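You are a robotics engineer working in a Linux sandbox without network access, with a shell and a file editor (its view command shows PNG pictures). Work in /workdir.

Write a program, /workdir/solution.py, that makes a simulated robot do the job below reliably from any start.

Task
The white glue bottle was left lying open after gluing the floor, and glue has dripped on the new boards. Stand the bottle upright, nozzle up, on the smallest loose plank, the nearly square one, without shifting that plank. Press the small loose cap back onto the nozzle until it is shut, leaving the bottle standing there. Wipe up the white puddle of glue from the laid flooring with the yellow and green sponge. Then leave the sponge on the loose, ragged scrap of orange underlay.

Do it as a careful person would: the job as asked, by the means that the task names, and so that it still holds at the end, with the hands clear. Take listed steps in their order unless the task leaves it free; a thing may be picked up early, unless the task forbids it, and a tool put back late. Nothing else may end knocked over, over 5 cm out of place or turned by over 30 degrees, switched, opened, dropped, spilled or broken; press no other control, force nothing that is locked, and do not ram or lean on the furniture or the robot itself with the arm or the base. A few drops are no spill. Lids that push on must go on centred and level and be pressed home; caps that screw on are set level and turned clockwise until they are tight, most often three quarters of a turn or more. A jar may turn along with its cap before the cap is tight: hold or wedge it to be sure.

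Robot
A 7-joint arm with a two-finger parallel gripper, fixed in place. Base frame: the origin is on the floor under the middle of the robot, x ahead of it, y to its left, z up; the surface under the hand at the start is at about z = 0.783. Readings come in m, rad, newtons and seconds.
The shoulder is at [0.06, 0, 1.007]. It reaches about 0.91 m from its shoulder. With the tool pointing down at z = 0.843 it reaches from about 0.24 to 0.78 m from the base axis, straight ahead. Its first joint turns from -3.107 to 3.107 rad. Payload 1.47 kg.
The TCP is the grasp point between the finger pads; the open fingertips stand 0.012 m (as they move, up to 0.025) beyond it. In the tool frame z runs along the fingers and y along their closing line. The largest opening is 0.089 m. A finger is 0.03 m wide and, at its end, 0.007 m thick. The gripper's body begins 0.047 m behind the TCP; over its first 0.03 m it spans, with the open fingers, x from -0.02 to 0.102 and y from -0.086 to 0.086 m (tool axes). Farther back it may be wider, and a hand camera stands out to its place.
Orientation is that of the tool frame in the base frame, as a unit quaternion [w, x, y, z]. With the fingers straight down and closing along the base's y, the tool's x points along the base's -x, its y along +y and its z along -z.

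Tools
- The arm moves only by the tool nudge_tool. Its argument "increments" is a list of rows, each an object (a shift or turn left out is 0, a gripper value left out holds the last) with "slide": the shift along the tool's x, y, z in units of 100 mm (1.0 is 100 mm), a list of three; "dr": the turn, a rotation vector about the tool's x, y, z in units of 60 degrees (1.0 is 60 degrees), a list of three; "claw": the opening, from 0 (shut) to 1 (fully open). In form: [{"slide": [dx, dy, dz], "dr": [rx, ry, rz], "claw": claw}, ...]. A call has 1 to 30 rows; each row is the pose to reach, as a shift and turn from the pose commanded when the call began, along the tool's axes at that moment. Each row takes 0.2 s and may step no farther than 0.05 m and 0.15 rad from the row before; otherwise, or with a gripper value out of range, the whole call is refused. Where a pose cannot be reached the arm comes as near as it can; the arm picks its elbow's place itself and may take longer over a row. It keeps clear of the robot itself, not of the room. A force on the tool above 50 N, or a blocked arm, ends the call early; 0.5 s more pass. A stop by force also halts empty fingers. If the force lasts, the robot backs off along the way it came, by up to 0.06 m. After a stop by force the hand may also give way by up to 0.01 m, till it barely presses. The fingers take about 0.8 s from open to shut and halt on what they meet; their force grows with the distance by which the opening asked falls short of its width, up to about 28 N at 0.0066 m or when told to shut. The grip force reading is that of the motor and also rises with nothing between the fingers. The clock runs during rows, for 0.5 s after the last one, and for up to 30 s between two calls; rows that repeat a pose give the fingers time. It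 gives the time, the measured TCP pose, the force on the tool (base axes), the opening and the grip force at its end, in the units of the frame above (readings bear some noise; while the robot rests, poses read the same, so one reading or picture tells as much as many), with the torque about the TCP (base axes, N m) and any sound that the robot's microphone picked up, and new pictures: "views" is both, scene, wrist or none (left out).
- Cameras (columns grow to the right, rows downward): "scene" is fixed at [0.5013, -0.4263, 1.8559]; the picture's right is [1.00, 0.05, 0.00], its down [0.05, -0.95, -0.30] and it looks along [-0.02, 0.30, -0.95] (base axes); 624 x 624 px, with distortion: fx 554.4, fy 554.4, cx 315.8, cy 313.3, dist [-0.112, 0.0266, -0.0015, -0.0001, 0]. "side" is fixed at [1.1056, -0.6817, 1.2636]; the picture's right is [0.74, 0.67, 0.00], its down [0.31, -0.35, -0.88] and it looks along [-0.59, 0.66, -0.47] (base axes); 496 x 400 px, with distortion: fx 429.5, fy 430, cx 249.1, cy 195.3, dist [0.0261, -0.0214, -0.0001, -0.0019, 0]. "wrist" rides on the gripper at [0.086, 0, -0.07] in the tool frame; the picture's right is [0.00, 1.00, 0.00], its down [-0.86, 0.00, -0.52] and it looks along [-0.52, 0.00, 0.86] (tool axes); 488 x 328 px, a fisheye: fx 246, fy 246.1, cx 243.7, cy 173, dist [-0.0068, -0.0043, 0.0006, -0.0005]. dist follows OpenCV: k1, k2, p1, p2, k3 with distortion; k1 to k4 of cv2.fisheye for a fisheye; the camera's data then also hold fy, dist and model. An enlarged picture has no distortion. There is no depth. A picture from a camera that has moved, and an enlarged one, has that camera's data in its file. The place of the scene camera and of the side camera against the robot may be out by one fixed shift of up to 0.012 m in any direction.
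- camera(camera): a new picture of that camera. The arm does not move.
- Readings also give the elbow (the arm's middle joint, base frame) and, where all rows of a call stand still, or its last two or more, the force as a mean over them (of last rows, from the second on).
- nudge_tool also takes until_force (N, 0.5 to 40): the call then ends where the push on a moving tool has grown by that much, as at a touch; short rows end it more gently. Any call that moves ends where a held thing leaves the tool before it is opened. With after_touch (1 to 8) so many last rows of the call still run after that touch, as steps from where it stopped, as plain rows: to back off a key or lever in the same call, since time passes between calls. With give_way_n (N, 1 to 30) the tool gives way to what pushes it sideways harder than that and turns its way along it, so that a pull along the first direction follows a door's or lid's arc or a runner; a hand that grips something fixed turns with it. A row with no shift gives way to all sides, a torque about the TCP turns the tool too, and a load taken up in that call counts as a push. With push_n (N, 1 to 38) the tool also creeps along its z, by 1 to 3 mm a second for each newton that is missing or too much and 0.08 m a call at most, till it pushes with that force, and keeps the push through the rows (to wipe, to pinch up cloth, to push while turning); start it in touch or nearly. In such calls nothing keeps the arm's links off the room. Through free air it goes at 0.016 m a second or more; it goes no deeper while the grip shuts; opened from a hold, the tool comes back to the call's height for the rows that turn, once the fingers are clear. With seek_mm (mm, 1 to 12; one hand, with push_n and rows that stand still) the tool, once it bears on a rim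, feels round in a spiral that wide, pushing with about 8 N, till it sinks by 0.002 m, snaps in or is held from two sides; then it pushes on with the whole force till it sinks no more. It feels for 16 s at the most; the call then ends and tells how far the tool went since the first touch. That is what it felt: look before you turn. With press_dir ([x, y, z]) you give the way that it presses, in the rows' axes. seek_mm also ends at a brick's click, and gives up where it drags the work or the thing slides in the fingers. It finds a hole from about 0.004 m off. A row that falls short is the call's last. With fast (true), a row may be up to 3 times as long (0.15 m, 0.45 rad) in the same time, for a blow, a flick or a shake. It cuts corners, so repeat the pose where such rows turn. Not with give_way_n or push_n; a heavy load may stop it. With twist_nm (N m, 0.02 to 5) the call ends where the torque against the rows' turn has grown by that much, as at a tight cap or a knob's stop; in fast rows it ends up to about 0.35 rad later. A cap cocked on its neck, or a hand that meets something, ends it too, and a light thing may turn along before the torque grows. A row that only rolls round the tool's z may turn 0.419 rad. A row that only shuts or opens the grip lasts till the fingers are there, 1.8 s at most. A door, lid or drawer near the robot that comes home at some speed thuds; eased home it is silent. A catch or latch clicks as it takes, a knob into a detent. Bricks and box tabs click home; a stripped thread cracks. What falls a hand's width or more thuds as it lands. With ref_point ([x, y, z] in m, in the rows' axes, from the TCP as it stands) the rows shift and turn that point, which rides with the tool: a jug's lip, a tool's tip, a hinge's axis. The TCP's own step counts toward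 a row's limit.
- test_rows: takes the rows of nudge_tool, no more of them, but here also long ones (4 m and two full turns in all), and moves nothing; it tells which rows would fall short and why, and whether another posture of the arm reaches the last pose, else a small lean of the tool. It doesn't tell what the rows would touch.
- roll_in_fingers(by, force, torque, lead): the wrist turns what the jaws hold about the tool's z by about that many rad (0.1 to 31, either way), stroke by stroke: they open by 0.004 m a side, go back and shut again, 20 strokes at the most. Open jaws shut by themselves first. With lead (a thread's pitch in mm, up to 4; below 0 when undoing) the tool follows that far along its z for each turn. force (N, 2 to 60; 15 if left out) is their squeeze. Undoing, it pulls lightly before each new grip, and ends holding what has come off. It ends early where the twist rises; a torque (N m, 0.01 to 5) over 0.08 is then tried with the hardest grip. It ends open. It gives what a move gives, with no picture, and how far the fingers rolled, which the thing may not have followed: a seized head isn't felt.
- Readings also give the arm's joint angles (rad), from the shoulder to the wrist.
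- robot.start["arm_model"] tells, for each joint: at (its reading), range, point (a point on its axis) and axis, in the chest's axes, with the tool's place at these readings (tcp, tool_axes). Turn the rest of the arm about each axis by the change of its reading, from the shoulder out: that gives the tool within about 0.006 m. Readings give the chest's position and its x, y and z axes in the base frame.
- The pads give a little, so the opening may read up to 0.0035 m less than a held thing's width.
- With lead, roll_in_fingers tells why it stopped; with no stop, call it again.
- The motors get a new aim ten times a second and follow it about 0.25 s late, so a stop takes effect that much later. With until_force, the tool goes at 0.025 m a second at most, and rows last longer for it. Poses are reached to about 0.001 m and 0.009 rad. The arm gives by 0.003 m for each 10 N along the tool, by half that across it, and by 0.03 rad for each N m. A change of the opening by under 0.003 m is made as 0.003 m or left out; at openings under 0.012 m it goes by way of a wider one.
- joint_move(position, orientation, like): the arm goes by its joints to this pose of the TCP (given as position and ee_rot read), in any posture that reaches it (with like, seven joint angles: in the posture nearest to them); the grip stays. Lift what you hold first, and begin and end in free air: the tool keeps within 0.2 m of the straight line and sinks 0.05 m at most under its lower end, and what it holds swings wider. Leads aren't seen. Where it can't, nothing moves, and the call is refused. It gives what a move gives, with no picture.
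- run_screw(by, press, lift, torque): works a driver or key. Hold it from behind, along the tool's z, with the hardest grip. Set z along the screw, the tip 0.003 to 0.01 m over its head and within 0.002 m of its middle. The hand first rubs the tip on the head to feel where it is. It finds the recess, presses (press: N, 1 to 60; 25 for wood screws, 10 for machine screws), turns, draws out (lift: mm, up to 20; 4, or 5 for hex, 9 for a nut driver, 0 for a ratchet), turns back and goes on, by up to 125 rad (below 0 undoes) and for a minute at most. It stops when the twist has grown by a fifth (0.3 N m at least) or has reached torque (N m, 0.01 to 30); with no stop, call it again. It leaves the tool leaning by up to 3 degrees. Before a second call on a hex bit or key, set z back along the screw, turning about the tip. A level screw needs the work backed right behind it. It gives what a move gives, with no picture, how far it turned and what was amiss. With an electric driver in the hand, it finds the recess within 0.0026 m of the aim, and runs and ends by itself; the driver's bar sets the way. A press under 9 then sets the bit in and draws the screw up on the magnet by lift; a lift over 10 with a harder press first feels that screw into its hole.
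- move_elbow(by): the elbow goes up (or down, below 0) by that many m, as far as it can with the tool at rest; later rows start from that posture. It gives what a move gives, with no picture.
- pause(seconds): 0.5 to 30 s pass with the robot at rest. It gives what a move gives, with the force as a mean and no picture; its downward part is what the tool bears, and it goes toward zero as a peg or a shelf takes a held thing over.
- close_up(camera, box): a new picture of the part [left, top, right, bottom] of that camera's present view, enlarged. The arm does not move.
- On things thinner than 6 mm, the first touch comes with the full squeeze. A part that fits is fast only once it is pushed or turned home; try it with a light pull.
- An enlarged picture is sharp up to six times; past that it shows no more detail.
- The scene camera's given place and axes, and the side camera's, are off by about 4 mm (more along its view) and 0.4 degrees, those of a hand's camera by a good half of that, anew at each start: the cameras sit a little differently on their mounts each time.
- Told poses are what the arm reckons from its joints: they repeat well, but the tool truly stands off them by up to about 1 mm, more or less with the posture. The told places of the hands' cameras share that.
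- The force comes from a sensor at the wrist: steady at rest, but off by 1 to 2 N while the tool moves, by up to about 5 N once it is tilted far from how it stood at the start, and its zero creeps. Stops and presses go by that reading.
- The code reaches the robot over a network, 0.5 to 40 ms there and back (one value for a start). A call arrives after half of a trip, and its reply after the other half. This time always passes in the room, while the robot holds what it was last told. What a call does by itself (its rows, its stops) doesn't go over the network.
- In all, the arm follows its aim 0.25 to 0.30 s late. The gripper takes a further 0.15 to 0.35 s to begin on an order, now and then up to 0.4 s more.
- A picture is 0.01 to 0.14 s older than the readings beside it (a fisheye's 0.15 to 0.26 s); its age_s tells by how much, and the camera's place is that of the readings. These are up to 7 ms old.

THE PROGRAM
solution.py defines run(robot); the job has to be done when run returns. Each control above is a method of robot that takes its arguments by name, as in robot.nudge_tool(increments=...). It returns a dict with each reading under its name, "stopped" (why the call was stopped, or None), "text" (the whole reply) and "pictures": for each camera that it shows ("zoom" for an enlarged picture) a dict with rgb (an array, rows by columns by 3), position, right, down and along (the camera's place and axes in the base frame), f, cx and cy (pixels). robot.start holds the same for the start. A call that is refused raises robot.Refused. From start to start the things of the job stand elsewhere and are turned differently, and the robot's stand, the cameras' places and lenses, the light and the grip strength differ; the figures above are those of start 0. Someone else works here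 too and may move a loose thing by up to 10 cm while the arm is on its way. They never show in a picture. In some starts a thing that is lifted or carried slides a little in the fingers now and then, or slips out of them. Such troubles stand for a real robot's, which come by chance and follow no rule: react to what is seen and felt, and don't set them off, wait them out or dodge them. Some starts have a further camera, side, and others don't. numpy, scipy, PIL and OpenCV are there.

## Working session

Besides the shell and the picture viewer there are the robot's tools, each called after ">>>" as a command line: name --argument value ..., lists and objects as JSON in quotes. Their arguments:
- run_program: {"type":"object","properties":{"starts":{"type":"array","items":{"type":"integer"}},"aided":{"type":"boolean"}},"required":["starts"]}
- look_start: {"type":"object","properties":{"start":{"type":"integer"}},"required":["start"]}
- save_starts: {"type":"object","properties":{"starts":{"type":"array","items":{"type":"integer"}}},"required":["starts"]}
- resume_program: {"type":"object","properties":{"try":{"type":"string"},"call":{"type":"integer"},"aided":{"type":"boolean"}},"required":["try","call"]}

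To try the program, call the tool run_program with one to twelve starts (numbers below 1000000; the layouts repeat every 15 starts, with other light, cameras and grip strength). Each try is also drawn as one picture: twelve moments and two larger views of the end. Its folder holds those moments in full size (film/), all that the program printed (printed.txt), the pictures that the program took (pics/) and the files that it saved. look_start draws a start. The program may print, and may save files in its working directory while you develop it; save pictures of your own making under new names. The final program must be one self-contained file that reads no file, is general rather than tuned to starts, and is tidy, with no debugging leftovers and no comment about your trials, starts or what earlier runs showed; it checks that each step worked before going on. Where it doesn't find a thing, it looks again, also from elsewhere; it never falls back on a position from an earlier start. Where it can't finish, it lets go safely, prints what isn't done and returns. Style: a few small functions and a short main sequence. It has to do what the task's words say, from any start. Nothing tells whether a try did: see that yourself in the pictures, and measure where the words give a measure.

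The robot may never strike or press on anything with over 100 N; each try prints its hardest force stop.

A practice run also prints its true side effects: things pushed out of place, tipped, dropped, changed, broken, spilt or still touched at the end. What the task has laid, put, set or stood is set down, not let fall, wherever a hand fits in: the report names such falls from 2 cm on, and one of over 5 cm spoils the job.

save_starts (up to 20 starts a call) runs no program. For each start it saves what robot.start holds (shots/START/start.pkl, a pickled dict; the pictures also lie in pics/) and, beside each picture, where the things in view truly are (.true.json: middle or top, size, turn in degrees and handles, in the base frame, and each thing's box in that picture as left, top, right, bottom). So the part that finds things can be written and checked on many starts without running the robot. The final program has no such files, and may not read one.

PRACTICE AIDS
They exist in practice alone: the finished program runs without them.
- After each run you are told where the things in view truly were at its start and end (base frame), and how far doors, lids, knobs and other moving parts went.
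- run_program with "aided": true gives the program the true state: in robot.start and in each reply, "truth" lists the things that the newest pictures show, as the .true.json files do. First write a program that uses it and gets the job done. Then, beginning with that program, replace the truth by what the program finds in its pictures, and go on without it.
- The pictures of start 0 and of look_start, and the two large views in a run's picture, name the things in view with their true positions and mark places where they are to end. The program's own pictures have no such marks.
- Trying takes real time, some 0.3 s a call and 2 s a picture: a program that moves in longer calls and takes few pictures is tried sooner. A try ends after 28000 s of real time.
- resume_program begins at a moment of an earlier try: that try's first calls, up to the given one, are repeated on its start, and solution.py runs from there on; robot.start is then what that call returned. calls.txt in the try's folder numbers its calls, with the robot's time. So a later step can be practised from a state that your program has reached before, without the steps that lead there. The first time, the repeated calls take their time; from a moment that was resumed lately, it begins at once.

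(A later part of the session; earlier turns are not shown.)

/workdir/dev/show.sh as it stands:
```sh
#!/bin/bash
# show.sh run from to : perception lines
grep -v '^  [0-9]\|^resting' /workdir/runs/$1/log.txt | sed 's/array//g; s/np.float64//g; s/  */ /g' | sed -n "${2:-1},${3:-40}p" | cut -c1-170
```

```bash
cd /workdir; cat > dev/L.sh <<'E'
#!/bin/bash
sed 's/ q \[[^]]*\] F/ F/; s/array//g; s/np.float[0-9]*//g; s/  */ /g; s/[()]//g; s/\(\.[0-9]\{3\}\)[0-9]*/\1/g; s/stopped in row//; s/the force on the tool changed by//; s/{.until_force.: /uf/' | grep -v '^resting' | cut -c1-${1:-130}
E
chmod +x dev/L.sh; dev/show.sh 016_start115 1 200 | dev/L.sh | awk '!/^plank/ || p!=$4 {print} /^plank/{p=$4}' | head -48; grep -B4 -m1 'out of reach' runs/016_start115/log.txt | dev/L.sh
```

```text
puddle_in [6s] 1.0, [ 0.366, -0.273, 0.798 ], -1.367 
plank_in [9s] 0.97, [0.326, 0.097, 0.798], 0.0 err [-2. 10. 8.] tilt 0
bottle_in [20s] 0.64, [0.589 , 0.101 , 0.828], [0.956, 0.290, 0. ] err [ 2.9 7.6 15.5] tilt 90
bottle_near [24s] 0.57, [0.586, 0.094, 0.812], [ 0.954, 0.298, -0.000] err [ 0. 2.3 -0.3] tilt 90
cap_in [34s] 0.73, [ 0.531, -0.05 , 0.783 ], [0., 0., 1.] err [1.2 0. 0.5] tilt 0
free_spot [35s] 0.03, [0.47 , 0.136 , 0.813], [ 0.923 , -0.384, 0. ] 
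bottle_near [39s] 0.67, [0.583, 0.093, 0.812], [0.955, 0.294, 0.003] err [-2.5 0.2 -0.5] tilt 90
bottle_in [62s] 0.62, [0.475, 0.143, 0.828], [ 0.919, -0.394 , 0. ] err [ 1.7 7.8 15.5] tilt 90
bottle_near [66s] 0.57, [0.474, 0.137, 0.816], [ 0.921, -0.388, -0.000] err [1. 1.8 3.3] tilt 90
plank_in [71s] 0.96, [0.330, 0.091 , 0.798 ], 0.0 err [2.5 4. 8. ] tilt 0
bottle_near [76s] 0.64, [0.468, 0.135 , 0.814], [ 0.925, -0.379, 0.004] err [-4.4 0.9 1.9] tilt 90
bottle_in_hand [87s] 0.41, [0.118, 0. , 0.048], [-0.911, 0.002, -0.410] err [ 0.1 2.7 36.7] tilt 0
bottle_in_hand [90s] 0.43, [0.117, 0. , 0.045], [-0.924 , 0.002, -0.382] err [ 1.1 0.2 39.1] tilt 2
plank_in [98s] 0.51, [ 0.750, -0.048, 0.798 ], -0.078 err [ 527.9 -116.7 8. ] tilt 0
bottle_in [108s] 0.68, [0.326, 0.100, 0.783 ], [0., 0., 1.] err [-3.6 10.3 0. ] tilt 0
bottle_near [112s] 0.65, [0.332, 0.090, 0.788 ], [0., 0., 1.] err [2.4 0.6 5. ] tilt 0
bottle_near [125s] 0.51, [0.324, 0.1 , 0.787], [0., 0., 1.] err [-5.4 10. 4.5] tilt 0
bottle_in_hand [131s] 0.49, [ 0.114, -0.000, 0.038], [-0.926, 0. , -0.375] err [0.4 0.9 7.8] tilt 2
PRINT Looking again: a pose was out of reach
bottle_in [157s] 0.67, [0.325, 0.099, 0.783 ], [0., 0., 1.] err [-3.7 10.6 0. ] tilt 0
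bottle_near [161s] 0.65, [0.331, 0.091, 0.788], [0., 0., 1.] err [2.1 2.2 5.8] tilt 0
bottle_near [170s] 0.53, [0.322, 0.101, 0.788], [0., 0., 1.] err [-6.6 12.3 5.5] tilt 0
bottle_in_hand [176s] 0.47, [ 0.124, -0.000, 0.034], [-0.944, 0. , -0.328] err [ 0.6 -0.8 0.5] tilt 3
PRINT Looking again: a pose was out of reach
bottle_in [196s] 0.65, [0.566, 0.008, 0.828], [-0.629, -0.776, 0. ] err [ 1.9 8.3 12.5] tilt 89
bottle_near [202s] 0.57, [0.568, 0.003, 0.818], [-0.624, -0.780, 0.000] err [4.6 2.7 2.9] tilt 89
bottle_near [212s] 0.65, [0.565, 0.000, 0.818], [-0.620, -0.784, 0.003] err [ 1.8 -0.4 3.2] tilt 89
bottle_in_hand [218s] 0.46, [0.116, 0.000, 0.047], [-0.929, 0.000, -0.369] err [ 0.1 0.6 -1.1] tilt 1
PRINT Looking again: a pose was out of reach
bottle_in [247s] 0.66, [0.570, 0.006, 0.828], [-0.629, -0.777, 0. ] err [ 1.5 8.1 12.5] tilt 89
bottle_near [251s] 0.59, [0.571, 0.001 , 0.819 ], [-0.622, -0.782, -0.000] err [3.1 1.9 3. ] tilt 89
bottle_near [261s] 0.64, [ 0.568, -0.001, 0.817], [-0.620, -0.784, 0.002] err [ 0.3 -0.9 1.6] tilt 89
bottle_in_hand [267s] 0.43, [0.108, 0.000, 0.050], [-0.910, -0.000, -0.414] err [1.3 0.4 5. ] tilt 3
PRINT Looking again: a pose was out of reach
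bottle_in [292s] 0.65, [0.572, 0.009, 0.828], [-0.629, -0.777 , 0. ] err [ 1.5 8.6 12.5] tilt 89
bottle_near [297s] 0.58, [0.572, 0.003, 0.819], [-0.622, -0.782, 0.000] err [2.5 2.6 3.4] tilt 89
bottle_near [306s] 0.65, [0.570, 0.001, 0.816 ], [-0.621, -0.783, 0.007] err [0.6 0.5 0.8] tilt 89
PRINT Looking again: the fingers lost their hold
bottle_in [330s] 0.71, [ 0.558, -0.040, 0.783 ], [0., 0., 1.] err [-1.4 7.9 0. ] tilt 0
bottle_near [333s] 0.6, [ 0.562, -0.046, 0.789], [0., 0., 1.] err [2.5 1.5 6.4] tilt 0
CONFIRM FAILS bottle Solidscore=0.489, foot=[ 0.560, -0.043, 0.789], axis=[0., 0., 1.]
PRINT Looking again: the bottle is not where it was seen
bottle_in [357s] 0.71, [ 0.558, -0.04 , 0.783 ], [0., 0., 1.] err [-1.5 8. 0. ] tilt 0
bottle_near [361s] 0.63, [ 0.561, -0.046, 0.788], [0., 0., 1.] err [1.6 1.5 5.3] tilt 0
bottle_near [369s] 0.54, [ 0.560, -0.038, 0.788 ], [0., 0., 1.] err [0.2 9.5 5. ] tilt 0
bottle_in_hand [374s] 0.48, [0.118, 0.000, 0.035], [-0.941, 0. , -0.337] err [-0.7 0.3 6.2] tilt 1
bottle_in_hand [377s] 0.46, [0.125 , 0.000, 0.035], [-0.948, 0. , -0.317] err [-0.5 0.8 -1.2] tilt 0
PRINT Looking again: there was nothing to set the thing on
 103 nudge 151.2 [0.323, 0.102, 0.947] F [0.5, 0.3, -4.4] 0.060 26.8 
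 104 nudge 152.0 [0.324, 0.101, 0.946] F [0.6, 0.5, -4.5] 0.060 27.1 
bottle_in_hand [131s] 0.49, [ 0.114, -0.000, 0.038], [-0.926, 0. , -0.375] err [0.4 0.9 7.8] tilt 2
 106 nudge 153.0 [0.323, 0.102, 0.942] F [0.8, 0.3, -3.9] 0.060 27.0 
 108 nudge 158.2 [0.715, -0.035, 0.942] F [0.4, 0.5, -3.7] 0.060 26.5 {'out of reach, approached as far as the arm can': 'row 22 r
```

View /workdir/runs/016_start115/film.png

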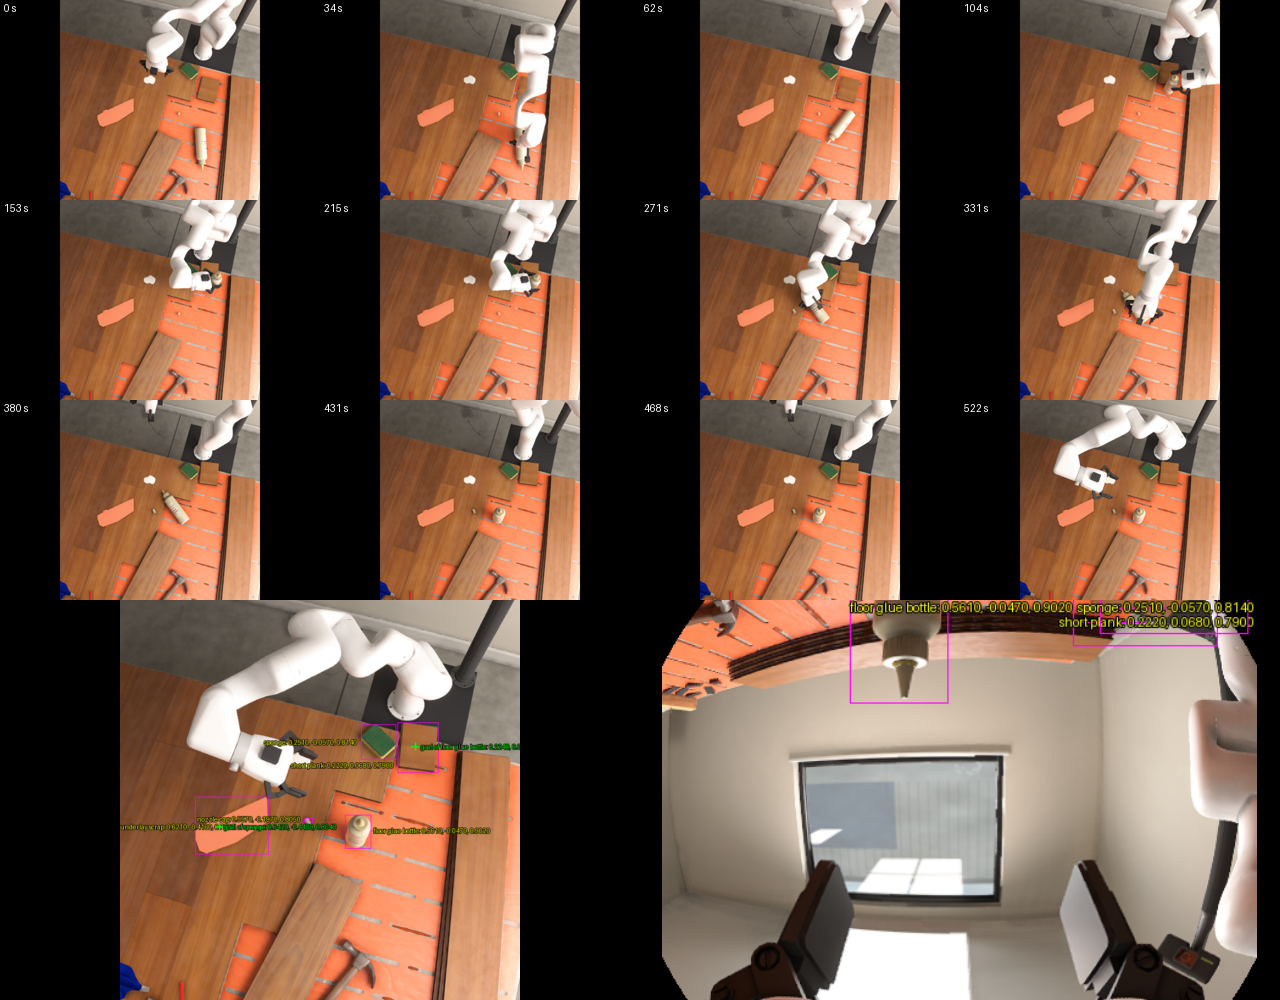

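```bash
cd /workdir; dev/show.sh 016_start116 1 200 | dev/L.sh | grep -v ^plank | sed -n '6,22p;30,60p' | cut -c1-110 | head -36; for s in 112 117; do grep -B4 -m1 'nothing to set' runs/016_start$s/log.txt | dev/L.sh; done; grep -h in_hand runs/016*/log.txt | grep bottle | dev/L.sh | awk '{print $3}' | tr '\n' ' '; for s in 109 112 118; do grep -B1 'lost their' runs/016_start$s/log.txt | grep nudge| dev/L.sh 70; done
```

```text
cap_in [76s] 0.73, [ 0.529, -0.101, 0.783 ], [0., 0., 1.] err [-0.1 -1.7 0.5] tilt 0
free_spot [76s] 0.03, [ 0.488 , -0.017 , 0.813], [0.682, 0.731 , 0. ] 
bottle_near [80s] 0.66, [0.585, 0.043, 0.813], [0.957, 0.289, 0.002] err [-0.6 -0.1 0.8] tilt 90
bottle_in [101s] 0.66, [ 0.495, -0.007, 0.813], [0.690, 0.723, 0. ] err [7.3 7.9 0.5] tilt 90
bottle_near [105s] 0.61, [ 0.489, -0.015, 0.811 ], [ 0.681, 0.731, -0.000] err [ 0.5 0.4 -2.2] tilt 90
CONFIRM FAILS bottle Solidscore=0.402, foot=[ 0.495, -0.007, 0.815], axis=[ 0.689, 0.724, -0.000]
PRINT Looking again: the bottle is not where it was seen
bottle_in [134s] 0.66, [ 0.495 , -0.007, 0.813], [0.690, 0.723, 0. ] err [7.1 8. 0.5] tilt 90
bottle_near [138s] 0.62, [ 0.489 , -0.016, 0.810], [0.685, 0.727, 0.002] err [ 0.6 -0.6 -2.5] tilt 90
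CONFIRM FAILS bottle Solidscore=0.406, foot=[ 0.498, -0.006 , 0.817], axis=[0.688, 0.725, 0.005]
PRINT Looking again: the bottle is not where it was seen
bottle_in [164s] 0.66, [ 0.495 , -0.007, 0.813], [0.690, 0.723, 0. ] err [7.1 8. 0.5] tilt 90
bottle_near [168s] 0.62, [ 0.487, -0.015, 0.811], [0.685, 0.727, 0.001] err [-1. 0.2 -1.5] tilt 90
CONFIRM FAILS bottle Solidscore=0.396, foot=[ 0.494, -0.007, 0.815], axis=[0.691, 0.722, 0.005 ]
PRINT Looking again: the bottle is not where it was seen
bottle_in [194s] 0.66, [ 0.495, -0.007, 0.813], [0.690, 0.723, 0. ] err [7.2 8. 0.5] tilt 90
bottle_near [197s] 0.61, [ 0.487, -0.016 , 0.810], [ 0.682, 0.731, -0.000] err [-1.1 0. -2.6] tilt 90
bottle_in [263s] 0.46, [0.327, 0.040, 0.798 ], [0., 0., 1.] err [-0.8 1.1 0. ] tilt 0
bottle_in [276s] 0.29, [0.004 , 0.048, 0.813], [ 0.901, -0.433, 0. ] err [-216.8 -42. -103.5] tilt 0
bottle_in [287s] 0.27, [ 0.813, -0.042, 0.783 ], [0., 0., 1.] err [485.2 -81.2 -15. ] tilt 0
bottle_in [298s] 0.45, [0.327, 0.039, 0.798 ], [0., 0., 1.] err [-0.3 0.4 0. ] tilt 0
bottle_in [310s] 0.44, [0.319, 0.029, 0.783 ], [0., 0., 1.] err [ -8.7 -9.3 -15. ] tilt 0
PRINT Looking again: the bottle is nowhere to be seen
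bottle_in [319s] 0.66, [0.330, 0.057, 0.783 ], [0., 0., 1.] err [ 2.3 18.5 -15. ] tilt 0
CONFIRM FAILS nozzle Solidscore=0.234, foot=[0.337, 0.050, 0.798 ], axis=[0., 0., 1.]
bottle_in [328s] 0.68, [0.330, 0.057, 0.783 ], [0., 0., 1.] err [ 2.4 18.5 -15. ] tilt 0
CONFIRM FAILS nozzle Solidscore=0.227, foot=[0.337, 0.049, 0.798 ], axis=[0., 0., 1.]
bottle_in [343s] 0.47, [0.327, 0.039, 0.798 ], [0., 0., 1.] err [-0.6 0.3 0. ] tilt 0
bottle_in [352s] 0.27, [0.005, 0.047, 0.828], [ 0.900, -0.435, 0. ] err [-215.2 -43.3 -88.5] tilt 0
bottle_in [362s] 0.28, [ 0.075, -0.36 , 0.813], [0.579, 0.814, 0. ] err [-183.4 -302. -103.5] tilt 0
bottle_in [373s] 0.45, [0.326, 0.039, 0.798 ], [0., 0., 1.] err [-1.4 0.8 0. ] tilt 0
bottle_in [385s] 0.43, [0.319, 0.029, 0.783 ], [0., 0., 1.] err [ -8.8 -9.8 -15. ] tilt 0
PRINT Looking again: the bottle is nowhere to be seen
bottle_in [393s] 0.67, [0.333, 0.049, 0.798 ], [0., 0., 1.] err [ 5.9 10.4 0. ] tilt 0
neck_near [396s] 0.61, [0.327, 0.038, 0.798 ], [0., 0., 1.] err [-0.5 -0.6 0. ] tilt 0
cap_on [398s] 0.18, [0.329 , 0.038, 1.010], [0., 0., 1.] err [-201. 138.9 228. ] tilt 0
 122 nudge 179.0 [0.430, 0.089, 0.947] F [1.3, -1.5, -3.9] 0.059 25.5 
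bottle_in_hand [153s] 0.49, [0.125, 0.000, 0.036], [-0.960, -0.001, -0.279] err [ -0.1 0.3 -10.7] tilt 0
 124 nudge 179.9 [0.431, 0.089, 0.947] F [1.5, -1.7, -3.6] 0.059 25.7 
 125 nudge 181.9 [0.431, 0.089, 0.920] F [1.2, -1.3, -3.5] 0.059 26.2 uf4} 
PRINT Looking again: there was nothing to set the thing on
 65 nudge 93.9 [0.382, 0.032, 0.950] F [-0.7, 2.7, -5.9] 0.060 27.9 
bottle_in_hand [86s] 0.44, [ 0.122, -0.001, 0.047], [-0.936, 0.003, -0.349] err [ 1.4 0. -8. ] tilt 1
 67 nudge 95.0 [0.382, 0.037, 0.950] F [-0.8, 2.5, -5.9] 0.060 27.4 
 68 nudge 97.1 [0.382, 0.036, 0.922] F [-1.1, 3.2, -2.2] 0.060 27.7 uf4} 
PRINT Looking again: there was nothing to set the thing on
0.48, 0.48, 0.49, 0.46, 0.45, 0.49, 0.43, 0.49, 0.46, 0.48, 0.41, 0.43, 0.49, 0.47, 0.46, 0.43, 0.48, 0.46, 0.43, 0.42, 0.38, 0.44, 0.49, 0.47, 0.5, 0.45,  123 nudge 169.1 [0.445, 0.092, 1.129] F [-0.3, 0.2, 0.3] 0.0 21.5  6:
 186 nudge 263.0 [0.479, 0.073, 0.847] F [-0.6, -0.7, 0.2] 0.0 23.0  4
 87 nudge 128.4 [0.633, 0.131, 0.908] F [0.6, -0.6, -0.3] 0.0 21.3  9:
 108 nudge 150.4 [0.578, -0.099, 0.848] F [-0.6, -0.3, -0.3] 0.0 22.8 
 149 nudge 202.3 [0.577, -0.100, 0.849] F [-0.6, -0.3, -0.5] 0.0 22.2 
```

```bash
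cd /workdir; ls; ls dev; cat dev/build.sh; cat dev/p1_geometry.py dev/p2_vision.py
```

```text
dev
pics
runs
shots
solution.py
start0
L.sh
arm.py
base.py
build.sh
cls.py
col.py
exp1.py
exp2.py
exp3.py
exp4.py
h_log.py
kin.py
main.py
maps.py
mont.py
p1_geometry.py
p2_vision.py
p3_arm.py
p4_find.py
p5_task.py
show.sh
stat.py
sub.py
t_blob.py
t_bot.py
t_cap.py
t_find.py
t_floor.py
t_glue.py
t_glue2.py
t_mount.py
t_near.py
t_noz.py
t_score.py
t_score2.py
t_x.py
t_z.py
util.py
vis.py
#!/bin/bash
cd /workdir/dev; cat p1_geometry.py p2_vision.py p3_arm.py p4_find.py p5_task.py > main.py
f="main.py"; for h in "$@"; do f="$f h_$h.py"; done; cat $f > ../solution.py; python -m pyflakes main.py 2>/dev/null; python -c "import ast;ast.parse(open('/workdir/solution.py').read())"; wc -l main.py
"""Stand the glue bottle on the short plank, cap it, wipe up the glue and put the sponge away."""
from collections import namedtuple
from contextlib import suppress
from functools import partial
from itertools import cycle, product
from operator import attrgetter

import cv2
import numpy as np
from scipy import ndimage
from scipy.spatial.transform import Rotation

EAST, NORTH, UP = np.eye(3)
SHOULDER = np.array([0.06, 0.0, 1.007])
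UNDERLAY, BOARDS = 0.783, 0.798  # heights of the two working levels
HIGH = 1.13  # a hand at this height clears the standing bottle
ROUNDS = 20  # steps and second tries allowed for the whole job
DROP = 15  # the size of a single drop of glue, in cells of 2 by 2 mm
OPEN = 0.089  # the widest opening
CLEAR, SURE = 0.5, 0.62  # the scores from which a thing counts as seen, and as beyond doubt
TIP = 0.025  # how far nearly shut fingers reach beyond the TCP
WAIST, SEAT, NOZZLE = 0.125, 0.217, 0.238  # from the bottle's foot: grip, shut cap's mouth, tip

# Outlines of the round things: (distance along the axis from the foot, radius).
BOTTLE = np.array([(0, 0), (0, .028), (.003, .0305), (.1685, .0305), (.1755, .0285), (.186, .018),
                   (.1867, .0195), (.2057, .0195), (.2057, .0113), (.2065, .0113), (.2095, .0083),
                   (.2143, .007), (.238, .0028), (.238, 0)])
NECK = np.vstack([(.15, .0305), BOTTLE[3:-3], (.2095, 0)])
CAP = np.array([(0, 0), (0, .007), (0, .0085), (.003, .0085), (.0036, .0074), (.025, .0062),
                (.027, .004), (.027, 0)])
# Edges of one fully open finger in the tool frame.
FINGER = np.array([[(.014, .0465, .011), (.014, .0505, .011)], [(.011, .0444, .0098), (-.011, .0444, .0098)],
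                   [(-.0141, .0444, .007), (-.0141, .0444, -.015)], [(.015, .0522, .008), (.015, .0522, -.002)]])
# Balls (x, y, z, radius) that enclose the hand in the tool frame.
HAND = np.array([(0, 0, .015, .018), (0, .04, -.01, .02), (0, -.04, -.01, .02), (0, .062, -.06, .026),
                 (0, -.062, -.06, .026), (.073, .015, -.07, .03), (.073, -.015, -.07, .03), (0, 0, -.11, .05),
                 (0, 0, -.17, .05), (0, 0, -.24, .06)])

Patch = namedtuple("Patch", "score middle yaw")
Solid = namedtuple("Solid", "score foot axis")


class Trouble(Exception):
    """A step went wrong; another try may mend it."""


# ---------------------------------------------------------------- geometry

def norm(v):
    return np.linalg.norm(v, axis=-1)


def unit(v):
    return v / norm(v)[..., None]


def at(point, z):
    return np.array([point[0], point[1], z])


def apart(a, b):
    return norm((a - b)[..., :2])


def heading(angle):
    return np.stack([np.cos(angle), np.sin(angle), np.zeros_like(angle)], -1)


def bearing(v):
    return np.arctan2(v[1], v[0])


def wrap(angle):
    return (angle + np.pi) % (2 * np.pi) - np.pi


def azimuth(point):
    return bearing(point - SHOULDER)


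def best(found, enough=1):
    """The thing with the highest score, or the first that scores enough."""
    top = Solid(0, None, None)
    for thing in found:
        if thing.score > enough:
            return thing
        top = max(top, thing, key=lambda one: one.score)
    return top


class Pose(namedtuple("Pose", "place yaw lean")):
    """A pose of the hand: its camera faces `yaw`, and the fingers lean that way from straight down."""

    @property
    def axes(self):
        out, cos, sin = heading(self.yaw), np.cos(self.lean), np.sin(self.lean)
        return np.column_stack([cos * out + sin * UP, (out[1], -out[0], 0), sin * out - cos * UP])

    @property
    def roll(self):
        """About the angle of the arm's last joint."""
        return wrap(azimuth(self.place) - self.yaw)

    @property
    def spare(self):
        """How much farther the arm could stretch."""
        fingers = self.axes[:, 2]
        span = self.place - 0.247 * fingers - SHOULDER
        return 0.649 - np.hypot(span @ fingers, norm(span - span @ fingers * fingers) - 0.076)

    def moved(self, shift):
        return self._replace(place=self.place + shift)

    def back(self, distance):
        return self.moved(-distance * self.axes[:, 2])

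    def aloft(self):
        """The nearest pose at travelling height that the arm can reach."""
        pose = self._replace(place=at(self.place, HIGH))
        while pose.spare < 0.03:
            pose = pose.moved(-0.01 * heading(azimuth(pose.place)))
        return pose

    def reachable(self):
        wrist = self.back(0.247).place
        return (abs(self.roll) < 2.8 and apart(wrist, SHOULDER) > 0.17
                and min(self.spare, self.back(0.07).spare) > 0.02)

    def room(self, bottle):
        """The gap between the standing bottle and the hand, with the wrist joint behind it."""
        joint = self.back(0.247).place - 0.076 * heading(azimuth(self.place))
        centres = np.vstack([self.place + HAND[:, :3] @ self.axes.T, joint])
        heights = np.arange(0, 0.25, 0.01)
        aside = apart(centres, bottle.foot)[:, None] - np.interp(heights, *BOTTLE[1:-1].T)
        return np.min(np.hypot(aside.clip(0), centres[:, 2:] - bottle.foot[2] - heights).T - [*HAND[:, 3], 0.055])

    def holding(self, solid):
        """A thing's pose in the tool frame."""
        return solid._replace(foot=(solid.foot - self.place) @ self.axes, axis=solid.axis @ self.axes)

    def carrying(self, held):
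        """The base-frame pose of a thing given in the tool frame."""
        return held._replace(foot=self.place + self.axes @ held.foot, axis=self.axes @ held.axis)


def peeking(point, yaw, lean):
    """A pose from which the wrist camera sees a point past the held sponge."""
    pose = Pose(point, yaw, lean)
    return pose.moved(-pose.axes @ (0.066, 0, 0.3))


def upright(held, foot, roll):
    """The pose of the hand that brings a held thing upright with its foot at a point."""
    pose = Pose(foot, azimuth(foot) - roll, np.arctan2(held.axis[0], -held.axis[2]))
    return pose.moved(-pose.axes @ held.foot)


# ---------------------------------------------------------------- pictures

def project(pic, points):
    """Pixels (column, row) of base-frame points; far outside for those out of the lens's field."""
    d = points - pic["position"]
    x, y, z = d @ pic["right"], d @ pic["down"], d @ pic["along"]
    k = pic.get("dist")
    if pic.get("model") == "fisheye":
        r = np.hypot(x, y) + 1e-12
        t = np.arctan2(r, z)
        scale = t * np.polyval([*k[::-1], 1], t * t) / r
        a, b, seen = x * scale, y * scale, t < 1.0
    else:
        a, b = x / np.maximum(z, 1e-6), y / np.maximum(z, 1e-6)
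        r2 = a * a + b * b
        seen = r2 < 1.5
        if k is not None:
            g = np.polyval([k[4], k[1], k[0], 1], r2)
            a, b = (a * g + 2 * k[2] * a * b + k[3] * (r2 + 2 * a * a),
                    b * g + 2 * k[3] * a * b + k[2] * (r2 + 2 * b * b))
    pixels = np.stack([pic["cx"] + pic["f"] * a, pic["cy"] + pic.get("fy", pic["f"]) * b], -1)
    return np.where(seen[..., None], pixels, -1e4).astype(np.float32)


def share(mask, window):
    """How much of a window, centred on each cell in turn, the mask fills."""
    return cv2.filter2D(mask.astype(np.float32), -1, window / window.sum(), borderType=cv2.BORDER_CONSTANT)


class Plan:
    """A picture redrawn to scale from above at height z, with its colours sorted."""

    def __init__(self, pic, z, middle=(0.55, 0.0), reach=(0.5, 0.8), cell=0.003):
        x, y = (np.arange(m - r, m + r, cell) for m, r in zip(middle, np.resize(reach, 2)))
        self.cell = cell
        self.points = np.stack([*np.meshgrid(x, y), np.full((len(y), len(x)), z)], -1)
        rgb = cv2.remap(pic["rgb"].astype(np.float32), project(pic, self.points), None, cv2.INTER_LINEAR)
        r, g, b = np.moveaxis(cv2.GaussianBlur(rgb, (0, 0), 0.7) + 1, -1, 0)
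        self.seen = r > 5
        light = np.median(r[self.seen]) if self.seen.any() else 255
        self.green = (g > 1.2 * r) & (g > 1.15 * b) & (g > 20)
        self.yellow = (2 * g - r - b > 0.2 * r + 5) & (b < 0.6 * g) & ~self.green
        self.drab = (g > 0.82 * r) & (g > 0.4 * light) & (b > 0.6 * g) & ~self.green
        self.pale = self.drab & (g > 0.7 * light)
        self.orange = r - 2 * g + b > 0.09 * r + 16
        self.wood = (g < 0.82 * r) & (r > 50) & ~self.orange
        self.tint = np.where(self.seen, g / r, 0)
        self.paleness = np.clip((self.tint - 0.65) / 0.25, 0, 1) * np.clip(g / light - 0.2, 0, 0.7) / 0.7

    def match(self, inside, around, length, width, gap):
        """The rectangle best filled by one mask and, past a gap, best ringed by another."""
        half = int((np.hypot(length, width) / 2 + gap + 0.025) / self.cell)
        x, y = np.meshgrid(*2 * [np.arange(-half, half + 1) * self.cell])
        yaws, scores = np.radians(np.arange(0, 180, 5)), []
        for yaw in yaws:
            beyond = np.maximum(abs(x * np.cos(yaw) + y * np.sin(yaw)) - length / 2,
                                abs(y * np.cos(yaw) - x * np.sin(yaw)) - width / 2)
            ring = (beyond > gap) & (beyond < gap + 0.015)
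            scores.append(share(inside, beyond < 0) * share(around, ring))
        scores = np.array(scores)
        peak = self.points.reshape(-1, 3)[scores.max(0).argmax()]
        turns, rows, columns = np.nonzero((scores > scores.max() - 0.01) & (apart(self.points, peak) < 0.03))
        return Patch(scores.max(), self.points[rows, columns].mean(0), np.angle(np.exp(2j * yaws[turns]).sum()) / 2)

    def blobs(self):
        """The larger colourless shapes that lie on the work, as (middle, direction of their length)."""
        labels, count = ndimage.label(ndimage.binary_opening(self.drab, iterations=int(0.014 / self.cell)))
        for part in (self.points[labels == n] for n in range(1, count + 1)):
            middle = part.mean(0)
            if (0.001 < len(part) * self.cell ** 2 < 0.03
                    and (self.wood | self.orange)[apart(self.points, middle) < 0.15].mean() > 0.45):
                yield middle, np.linalg.svd(part - middle, full_matrices=False)[2][0]

    def spots(self, image, length, blur):
        """What stands out of an image once all that is longer than `length` is taken away."""
        half, streaks = int(length / 2 / self.cell), 0
        for step in heading(np.radians(np.arange(0, 180, 10)))[:, :2] * half:
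            line = cv2.line(np.zeros((2 * half + 1,) * 2, np.uint8),
                            *(np.rint(half + side * step).astype(int) for side in (1, -1)), 1)
            streaks = np.maximum(streaks, cv2.morphologyEx(image, cv2.MORPH_OPEN, line))
        return cv2.GaussianBlur(image - streaks, (0, 0), blur / self.cell)

    def smears(self, within):
        """Where the boards are whiter than the wood round about."""
        boards = within & self.seen & ~ndimage.binary_dilation(self.orange, iterations=int(0.008 / self.cell))
        return self.spots(np.where(boards, self.tint, np.median(self.tint[within])), 0.11, 0.001) > 0.065

    def specks(self, count):
        """The most striking small pale spots on the work."""
        half = int(0.022 / self.cell)
        score = self.spots(self.paleness, 0.044, 0.004)
        score *= ndimage.uniform_filter((self.wood | self.orange) * 1.0, 4 * half) > 0.5
        peaks = (score == ndimage.maximum_filter(score, half)) & (score > 0.08)
        return self.points[peaks][np.argsort(-score[peaks])[:count]]


def balance(shape):
    """How far from its foot the middle of a round thing's outline lies."""
    along = np.linspace(shape[0, 0], shape[-1, 0])
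    return np.average(along, weights=np.interp(along, *shape.T))


def outline(shape, eye, foot, axis):
    """Points, cross directions and visibility of the edges of a round thing, for many poses."""
    foot, axis = foot[:, None], axis[:, None]
    high = np.sum((eye - foot) * axis, -1)
    aside = eye - foot - high[..., None] * axis
    far, front = norm(aside), unit(aside)
    steps = np.diff(shape, axis=0)
    slopes, ends = np.arctan2(-steps[:, 1], steps[:, 0]), np.r_[0, np.cumsum(norm(steps))]
    pitch = ends[-1] / 40

    along = np.arange(pitch / 2, ends[-1], pitch).repeat(2)
    sides = np.column_stack([np.interp(along, ends, column) for column in shape.T])
    slope = slopes[np.searchsorted(ends, along) - 1]
    grazing = (sides[:, 1] - np.tan(slope) * (high - sides[:, 0])) / far
    side_angles = np.arccos(grazing.clip(-1, 1)) * np.resize([1, -1], len(along))

    sharp = (np.diff(slopes) > 0.6) | (np.diff(slopes) == 0)
    counts = np.maximum(8, 2 * np.pi * shape[1:-1][sharp, 1] / pitch).astype(int)
    rings = shape[1:-1][sharp].repeat(counts, 0)
    ring_angles = np.concatenate([(np.arange(n) + 0.5) * 2 * np.pi / n for n in counts])

    s, r = np.vstack([sides, rings]).T
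    angle = np.hstack([side_angles, np.tile(ring_angles, (len(foot), 1))])
    out = np.cos(angle)[..., None] * front + np.sin(angle)[..., None] * np.cross(axis, front)
    points = foot + s[:, None] * axis + r[:, None] * out
    across = np.concatenate([np.cos(slope)[:, None] * out[:, :len(along)] + np.sin(slope)[:, None] * axis,
                             unit(np.cross(np.cross(axis, out), eye - points))[:, len(along):]], 1)
    visible = np.hstack([abs(grazing) < 1, np.ones((len(foot), len(rings)), bool)])
    for t in pitch * np.array([0.5, 2, 5, 10]) / np.hypot(high, far).mean():
        radius = np.hypot((1 - t) * r * np.cos(angle) + t * far, (1 - t) * r * np.sin(angle))
        visible &= radius > np.interp(s + t * (high - s), *shape.T) - 1e-5
    return points, across, visible


def contrast(pic, image, points, step):
    """The change of colour from one side of each point to the other; NaN outside the picture."""
    one, other = (cv2.remap(image, project(pic, points + side * step), None, cv2.INTER_LINEAR,
                            borderValue=(np.nan,) * 3) for side in (1, -1))
    return norm(one - other)


def align(pic, edges, count, gaps):
    """A score, and the `count` parameters, each about -1 to 1, whose edges best match the picture."""
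    rng = np.random.default_rng(0)
    top, cov = np.zeros(count), np.eye(count)
    pixel = norm(edges(top[None])[0].mean((0, 1)) - pic["position"]) / pic["f"]
    for gap in np.maximum(gaps, 1.2 * pixel):
        image = cv2.GaussianBlur(pic["rgb"], (0, 0), 0.6 * gap / pixel).astype(np.float32)
        for _ in range(5):
            trials = np.vstack([top, rng.multivariate_normal(top, cov, 30 * count).clip(-3, 3)])
            points, across, visible = edges(trials)
            change = contrast(pic, image, points, gap * across)
            merits = np.average(np.nan_to_num(change / (change + 25)), 1, (visible & (change >= 0)) + 0.01)
            elite = trials[np.argsort(0.003 * np.sum(trials ** 2, 1) - merits)[:3 * count]]
            top = elite[0]
            cov = 0.3 * cov + 0.7 * (elite - top).T @ (elite - top) / len(elite)
        cov = cov + np.eye(count) * (0.2 * gap / gaps[0]) ** 2
    points, across, visible = edges(top[None])
    along = unit(np.cross(across, points - pic["position"]))
    edge, grain = (contrast(pic, image, points, gap * way) ** 2 for way in (across, along))
    return np.average(np.nan_to_num(edge / (edge + 16 * grain + 100), nan=0.3), weights=visible), top


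def fit(pic, shape, guess, shifts, tilts, gaps):
    """The pose of a round thing near a guess, free to move by `shifts` and to swing by `tilts`."""
    half = balance(shape)

    def poses(values):
        axis = unit(guess.axis + values[:, len(shifts):] @ np.reshape(tilts, (-1, 3)))
        return guess.foot + half * (guess.axis - axis) + values[:, :len(shifts)] @ np.array(shifts), axis

    score, values = align(pic, lambda trials: outline(shape, pic["position"], *poses(trials)),
                          len(shifts) + len(tilts), gaps)
    return Solid(score, *(part[0] for part in poses(values[None])))


def resting(pic, shape, point, postures, gaps):
    """The round thing at rest on the line of sight through a point, trying each posture of its axis."""
    half = balance(shape)

    def settle(point, axis, level, gaps):
        z = level + np.max((half - shape[:, 0]) * axis[2] + shape[:, 1] * norm(axis[:2]))
        sight = point - pic["position"]
        guess = Solid(0, point + sight * (z - point[2]) / sight[2] - half * axis, axis)
        tilts = [0.25 * np.cross(UP, axis)] if abs(axis[2]) < 0.5 else []
        return fit(pic, shape, guess, 2.5 * gaps[0] * np.array([EAST, NORTH]), tilts, gaps)

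    rough = best(settle(point, axis, (UNDERLAY + BOARDS) / 2, gaps[:-1]) for axis in postures)
    return best(settle(rough.foot + half * rough.axis, rough.axis, level, gaps[1:])
                for level in (UNDERLAY, BOARDS))


def mount_error(pic, place, axes):
    """A score, and how far the wrist camera is off its told place (tool axes), from the open fingers."""
    starts, ends = np.vstack([FINGER, FINGER * [1, -1, 1]]).swapaxes(0, 1) @ axes.T + place
    points = np.linspace(starts, ends, 8)
    across = unit(np.cross(ends - starts, points - pic["position"])).reshape(-1, 3)

    def edges(trials):
        return points.reshape(-1, 3) - 0.003 * trials[:, None], across, np.ones((len(trials), len(across)), bool)

    score, values = align(pic, edges, 3, [0.002, 0.001, 0.0005])
    return score, 0.003 * values @ axes
```

```bash
cd /workdir; cat dev/p3_arm.py dev/p4_find.py
```

```text
# ---------------------------------------------------------------- the arm

class Arm:
    """Moves that check themselves, and pictures with the wrist camera's place corrected."""

    def __init__(self, robot):
        self.robot, self.state = robot, robot.start
        self.picked = None  # where the thing in the hand was taken from
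        self.mount = 0.5, np.zeros(3)

    @property
    def place(self):
        return np.array(self.state["position"])

    @property
    def axes(self):
        return Rotation.from_quat(np.roll(self.state["ee_rot"], -1)).as_matrix()

    @property
    def pose(self):
        yaw = bearing(self.axes[:, 1]) + np.pi / 2
        return Pose(self.place, yaw, np.arctan2(heading(yaw) @ self.axes[:, 2], -self.axes[2, 2]))

    def go(self, goal, step=0.03, pivot=np.zeros(3), **options):
        """Move so that the tool point `pivot` goes straight; tell whether a touch ended the move."""
        start = self.pose
        swing = wrap(goal.yaw - start.yaw)
        if abs(swing) > 0.3:
            swing = azimuth(goal.place) - goal.roll - azimuth(start.place) + start.roll
        first, last = start.place + start.axes @ pivot, goal.place + goal.axes @ pivot
        count = int(max(norm(last - first) / step, np.hypot(swing, goal.lean - start.lean) / 0.09)) + 1
        path = [Pose(first + t * (last - first), start.yaw + t * swing, start.lean + t * (goal.lean - start.lean))
                for t in np.arange(1, count + 1) / count]
        for done in range(0, count, 30):
            rows = [{"slide": list((pose.place - pose.axes @ pivot - self.place) @ self.axes * 10),
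                     "dr": list(Rotation.from_matrix(self.axes.T @ pose.axes).as_rotvec() / np.radians(60))}
                    for pose in path[done:done + 30]]
            self.state = self.robot.nudge_tool(increments=rows, **options)
            self.check_hold()
            if "as was asked" in (self.state["stopped"] or ""):
                return True
            if self.state["stopped"]:
                raise Trouble(self.state["stopped"])
        if norm(self.place - goal.place) > 0.015:
            raise Trouble("a pose was out of reach")
        return False

    def shift(self, shift, **options):
        return self.go(self.pose.moved(shift), **options)

    def grip(self, opening):
        self.state = self.robot.nudge_tool(increments=[{"claw": opening / OPEN}])

    def check_hold(self):
        state = self.state
        if self.picked and ("left the tool" in (state["stopped"] or "")
                            or state["opening"] < 0.008 or state["grasp_force"] < 1.5):
            self.picked = None
            raise Trouble("the fingers lost their hold")

    def hover(self, pose):
        """Rise, and go over everything to travelling height above a pose."""
        goal = pose.aloft()
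        if norm(goal.place - self.place) < 0.005 and np.allclose(goal.axes, self.axes, atol=0.03):
            return
        self.go(self.pose.aloft())
        self.go(self.pose._replace(lean=0).aloft())
        level = goal._replace(lean=0).aloft()
        try:
            self.state = self.robot.joint_move(
                position=list(level.place), like=[azimuth(level.place), 0, 0, 1.8, 0, 1.3, level.roll],
                orientation=list(np.roll(Rotation.from_matrix(level.axes).as_quat(), 1)))
        except self.robot.Refused:
            self.go(level)
        self.go(goal)

    def approach(self, pose, distance):
        """Come to a distance before a pose: directly if it is near, otherwise over the top."""
        goal = pose.back(distance)
        if norm(goal.place - self.place) > 0.05 or not np.allclose(goal.axes, self.axes, atol=0.3):
            self.hover(goal)
        self.go(goal)

    def take(self, pose, opening, narrowest, widest):
        """Reach in to a pose, close the fingers and check the width of what they hold."""
        if self.go(pose, until_force=5):
            if norm(self.place - pose.place) > 0.008:
                raise Trouble("something is in the way of the fingers")
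            self.go(self.pose.back(0.001))
        self.grip(opening)
        if not narrowest < self.state["opening"] < widest:
            raise Trouble("the fingers did not close on the thing")
        self.picked = self.pose
        self.check_hold()

    def release(self, opening=OPEN):
        """Open the fingers, no wider than asked while they are round the thing, and draw back."""
        self.picked = None
        self.grip(opening)
        if self.place[2] < HIGH - 0.02:
            self.go(self.pose.back(0.1 if self.pose.back(0.1).spare > 0.01 else 0.05))
        if opening < OPEN:
            self.grip(OPEN)

    def set_down(self, pose, depth=0.008):
        """Lower the held thing from above until it touches, at most `depth` below a pose, and let go."""
        self.go(pose._replace(place=at(pose.place, self.place[2])), step=0.02)
        if not self.go(pose.moved(-depth * UP), step=0.004, until_force=4):
            raise Trouble("there was nothing to set the thing on")
        self.release()

    def let_go(self):
        """Put back whatever is held, and draw the hand clear."""
        if self.picked:
            with suppress(Trouble, self.robot.Refused):
                self.shift(0.04 * UP)
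                self.set_down(self.picked, 0.03)
        with suppress(Trouble, self.robot.Refused):
            self.release()
            self.go(self.pose.aloft())

    def picture(self, camera):
        pic = self.robot.camera(camera=camera)["pictures"][camera]
        if camera == "wrist" and self.state["opening"] > OPEN - 0.001:
            self.mount = max(self.mount, mount_error(pic, self.place, self.axes), key=lambda m: m[0])
        return self.corrected(pic, camera)

    def corrected(self, pic, camera):
        error = self.axes @ self.mount[1] if camera == "wrist" else 0
        return {**pic, "position": pic["position"] + error, "camera": camera}

    def zoom(self, pic, point, radius):
        """An enlargement round a point, from the camera that has just taken `pic`."""
        size = np.array(pic["rgb"].shape[1::-1])
        half = np.clip(pic["f"] * radius / norm(point - pic["position"]), 20, size.min() / 2 - 1)
        centre = np.clip(project(pic, point), half, size - half)
        reply = self.robot.close_up(camera=pic["camera"], box=[int(v) for v in (*centre - half, *centre + half)])
        return self.corrected(reply["pictures"]["zoom"], pic["camera"])

    def look_at(self, point):
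        """A wrist picture of a point from travelling height."""
        pose = Pose(point, azimuth(point), 0).aloft()
        self.hover(pose._replace(lean=np.arctan2(apart(point, pose.place), 0.4) + 0.15))
        return self.picture("wrist")

    def views(self):
        """Pictures of the whole work: from above with the arm out of the way, then from the hand."""
        for side in np.array([1.4, -1.4]) * (1 if self.place[1] > 0 else -1):
            self.hover(Pose(SHOULDER + 0.33 * heading(side), side, 0))
            yield self.picture("scene")
        for reach, angle in [(0.4, 0.6), (0.4, -0.4), (0.65, -0.6), (0.65, 0.0), (0.65, 0.6)]:
            yield self.look_at(SHOULDER + reach * heading(angle))


# ---------------------------------------------------------------- finding things

def find(arm, name, finder, closer=lambda found: found):
    """A thing from the first view that shows it clearly and that a closer look bears out."""
    for pic in arm.views():
        found = finder(arm, pic)
        if found.score > CLEAR:
            with suppress(Trouble):
                return closer(found)
    raise Trouble(f"the {name} is nowhere to be seen")


def confirm(found, name, least=CLEAR):
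    if found.score < least:
        raise Trouble(f"the {name} is not where it was seen")
    return found


def plank_in(arm, pic):
    plan = Plan(pic, BOARDS)
    return plan.match(plan.wood | plan.drab, plan.orange, 0.15, 0.112, 0.004)


def puddle_in(arm, pic):
    plan = Plan(pic, BOARDS)
    return plan.match(plan.pale, plan.wood, 0.05, 0.035, 0.022)


def scrap_in(arm, pic):
    plan = Plan(pic, BOARDS)
    return plan.match(plan.orange | plan.green, plan.wood, 0.2, 0.07, 0.015)


def sponge_in(arm, pic):
    """The sponge by its green face, or by its yellow one if it has turned over."""
    def face(colour):
        rough = Plan(pic, BOARDS + 0.03)
        middle = rough.match(colour(rough), ~colour(rough), 0.09, 0.062, 0).middle
        plan = Plan(pic, BOARDS + 0.03, middle[:2], 0.1, 0.001)
        return plan.match(colour(plan), ~colour(plan), 0.09, 0.062, 0)

    return best(map(face, map(attrgetter, ("green", "yellow"))), 0.7)


def bottle_in(arm, pic):
    """The bottle, standing or lying: tried at the best long pale shape, on the plank, and at other shapes."""
    plan = Plan(pic, BOARDS + 0.03)
    lying = plan.match(plan.pale, ~plan.pale & plan.seen, 0.2, 0.05, 0.01)
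    leads = [(plank_in(arm, pic).middle + balance(BOTTLE) * UP, EAST), *plan.blobs()]
    leads.insert(0 if lying.score > 0.8 else len(leads), (lying.middle, heading(lying.yaw)))
    return best((resting(arm.zoom(pic, point, 0.18), BOTTLE, point, [UP, way, -way], [0.006, 0.003, 0.0015])
                 for point, way in leads), SURE)


def cap_in(arm, pic, **area):
    """The loose cap, standing, upside down or lying."""
    postures = [UP, -UP, *unit(heading(np.arange(8) * np.pi / 4) - 0.08 * UP)]
    return best((resting(arm.zoom(pic, point, 0.04), CAP, point, postures, [0.002, 0.001, 0.0004])
                 for point in Plan(pic, BOARDS, **area).specks(2 if area else 10)), SURE)


def bottle_near(pic, bottle):
    """The bottle's exact pose, from a near view and a rough one."""
    tilts = [] if bottle.axis[2] > 0.9 else [0.04 * np.cross(UP, bottle.axis), 0.01 * UP]
    shifts = 0.008 * np.array([EAST, NORTH, unit(bottle.foot + 0.1 * bottle.axis - pic["position"])])
    return confirm(fit(pic, BOTTLE, bottle, shifts, tilts, [0.008, 0.004, 0.002, 0.001]), "bottle")


def bottle_in_hand(arm, held):
    """The held bottle's pose in the tool frame, allowing for a slide and a swing."""
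    pose = arm.pose
    bottle, out = pose.carrying(held), heading(pose.yaw)
    seen = fit(arm.picture("wrist"), BOTTLE, bottle, [0.01 * out, 0.006 * UP], [0.08 * out], [0.006, 0.003, 0.001])
    return pose.holding(seen) if seen.score > 0.36 else held


def neck_near(arm, bottle):
    """The standing bottle's exact place, from its shoulder and collar."""
    pic = arm.zoom(arm.picture("wrist"), bottle.foot + 0.2 * UP, 0.05)
    bottle = fit(pic, NECK, bottle, [0.004 * EAST, 0.004 * NORTH], [], [0.003, 0.001, 0.0005])
    return confirm(bottle, "nozzle", 0.36)


def cap_on(arm, bottle):
    """The best fit of the cap on the nozzle."""
    seat = Solid(0, bottle.foot + SEAT * UP, UP)
    pic = arm.zoom(arm.picture("wrist"), seat.foot + 0.01 * UP, 0.03)
    return fit(pic, CAP, seat, [0.0005 * EAST, 0.0005 * NORTH, 0.0015 * UP], [], [0.001, 0.0004])


def cap_in_hand(arm, held):
    """The held cap's pose in the tool frame, allowing for a slide downwards and a swing."""
    pose = arm.pose
    cap, across = pose.carrying(held), pose.axes[:, 1]
    pic = arm.zoom(arm.picture("wrist"), cap.foot + 0.0135 * cap.axis, 0.025)
    cap = fit(pic, CAP, cap, [0.003 * UP, 0.0005 * across],
              [0.04 * np.cross(across, cap.axis), 0.01 * across], [0.001, 0.0005, 0.0003])
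    return pose.holding(cap)
```

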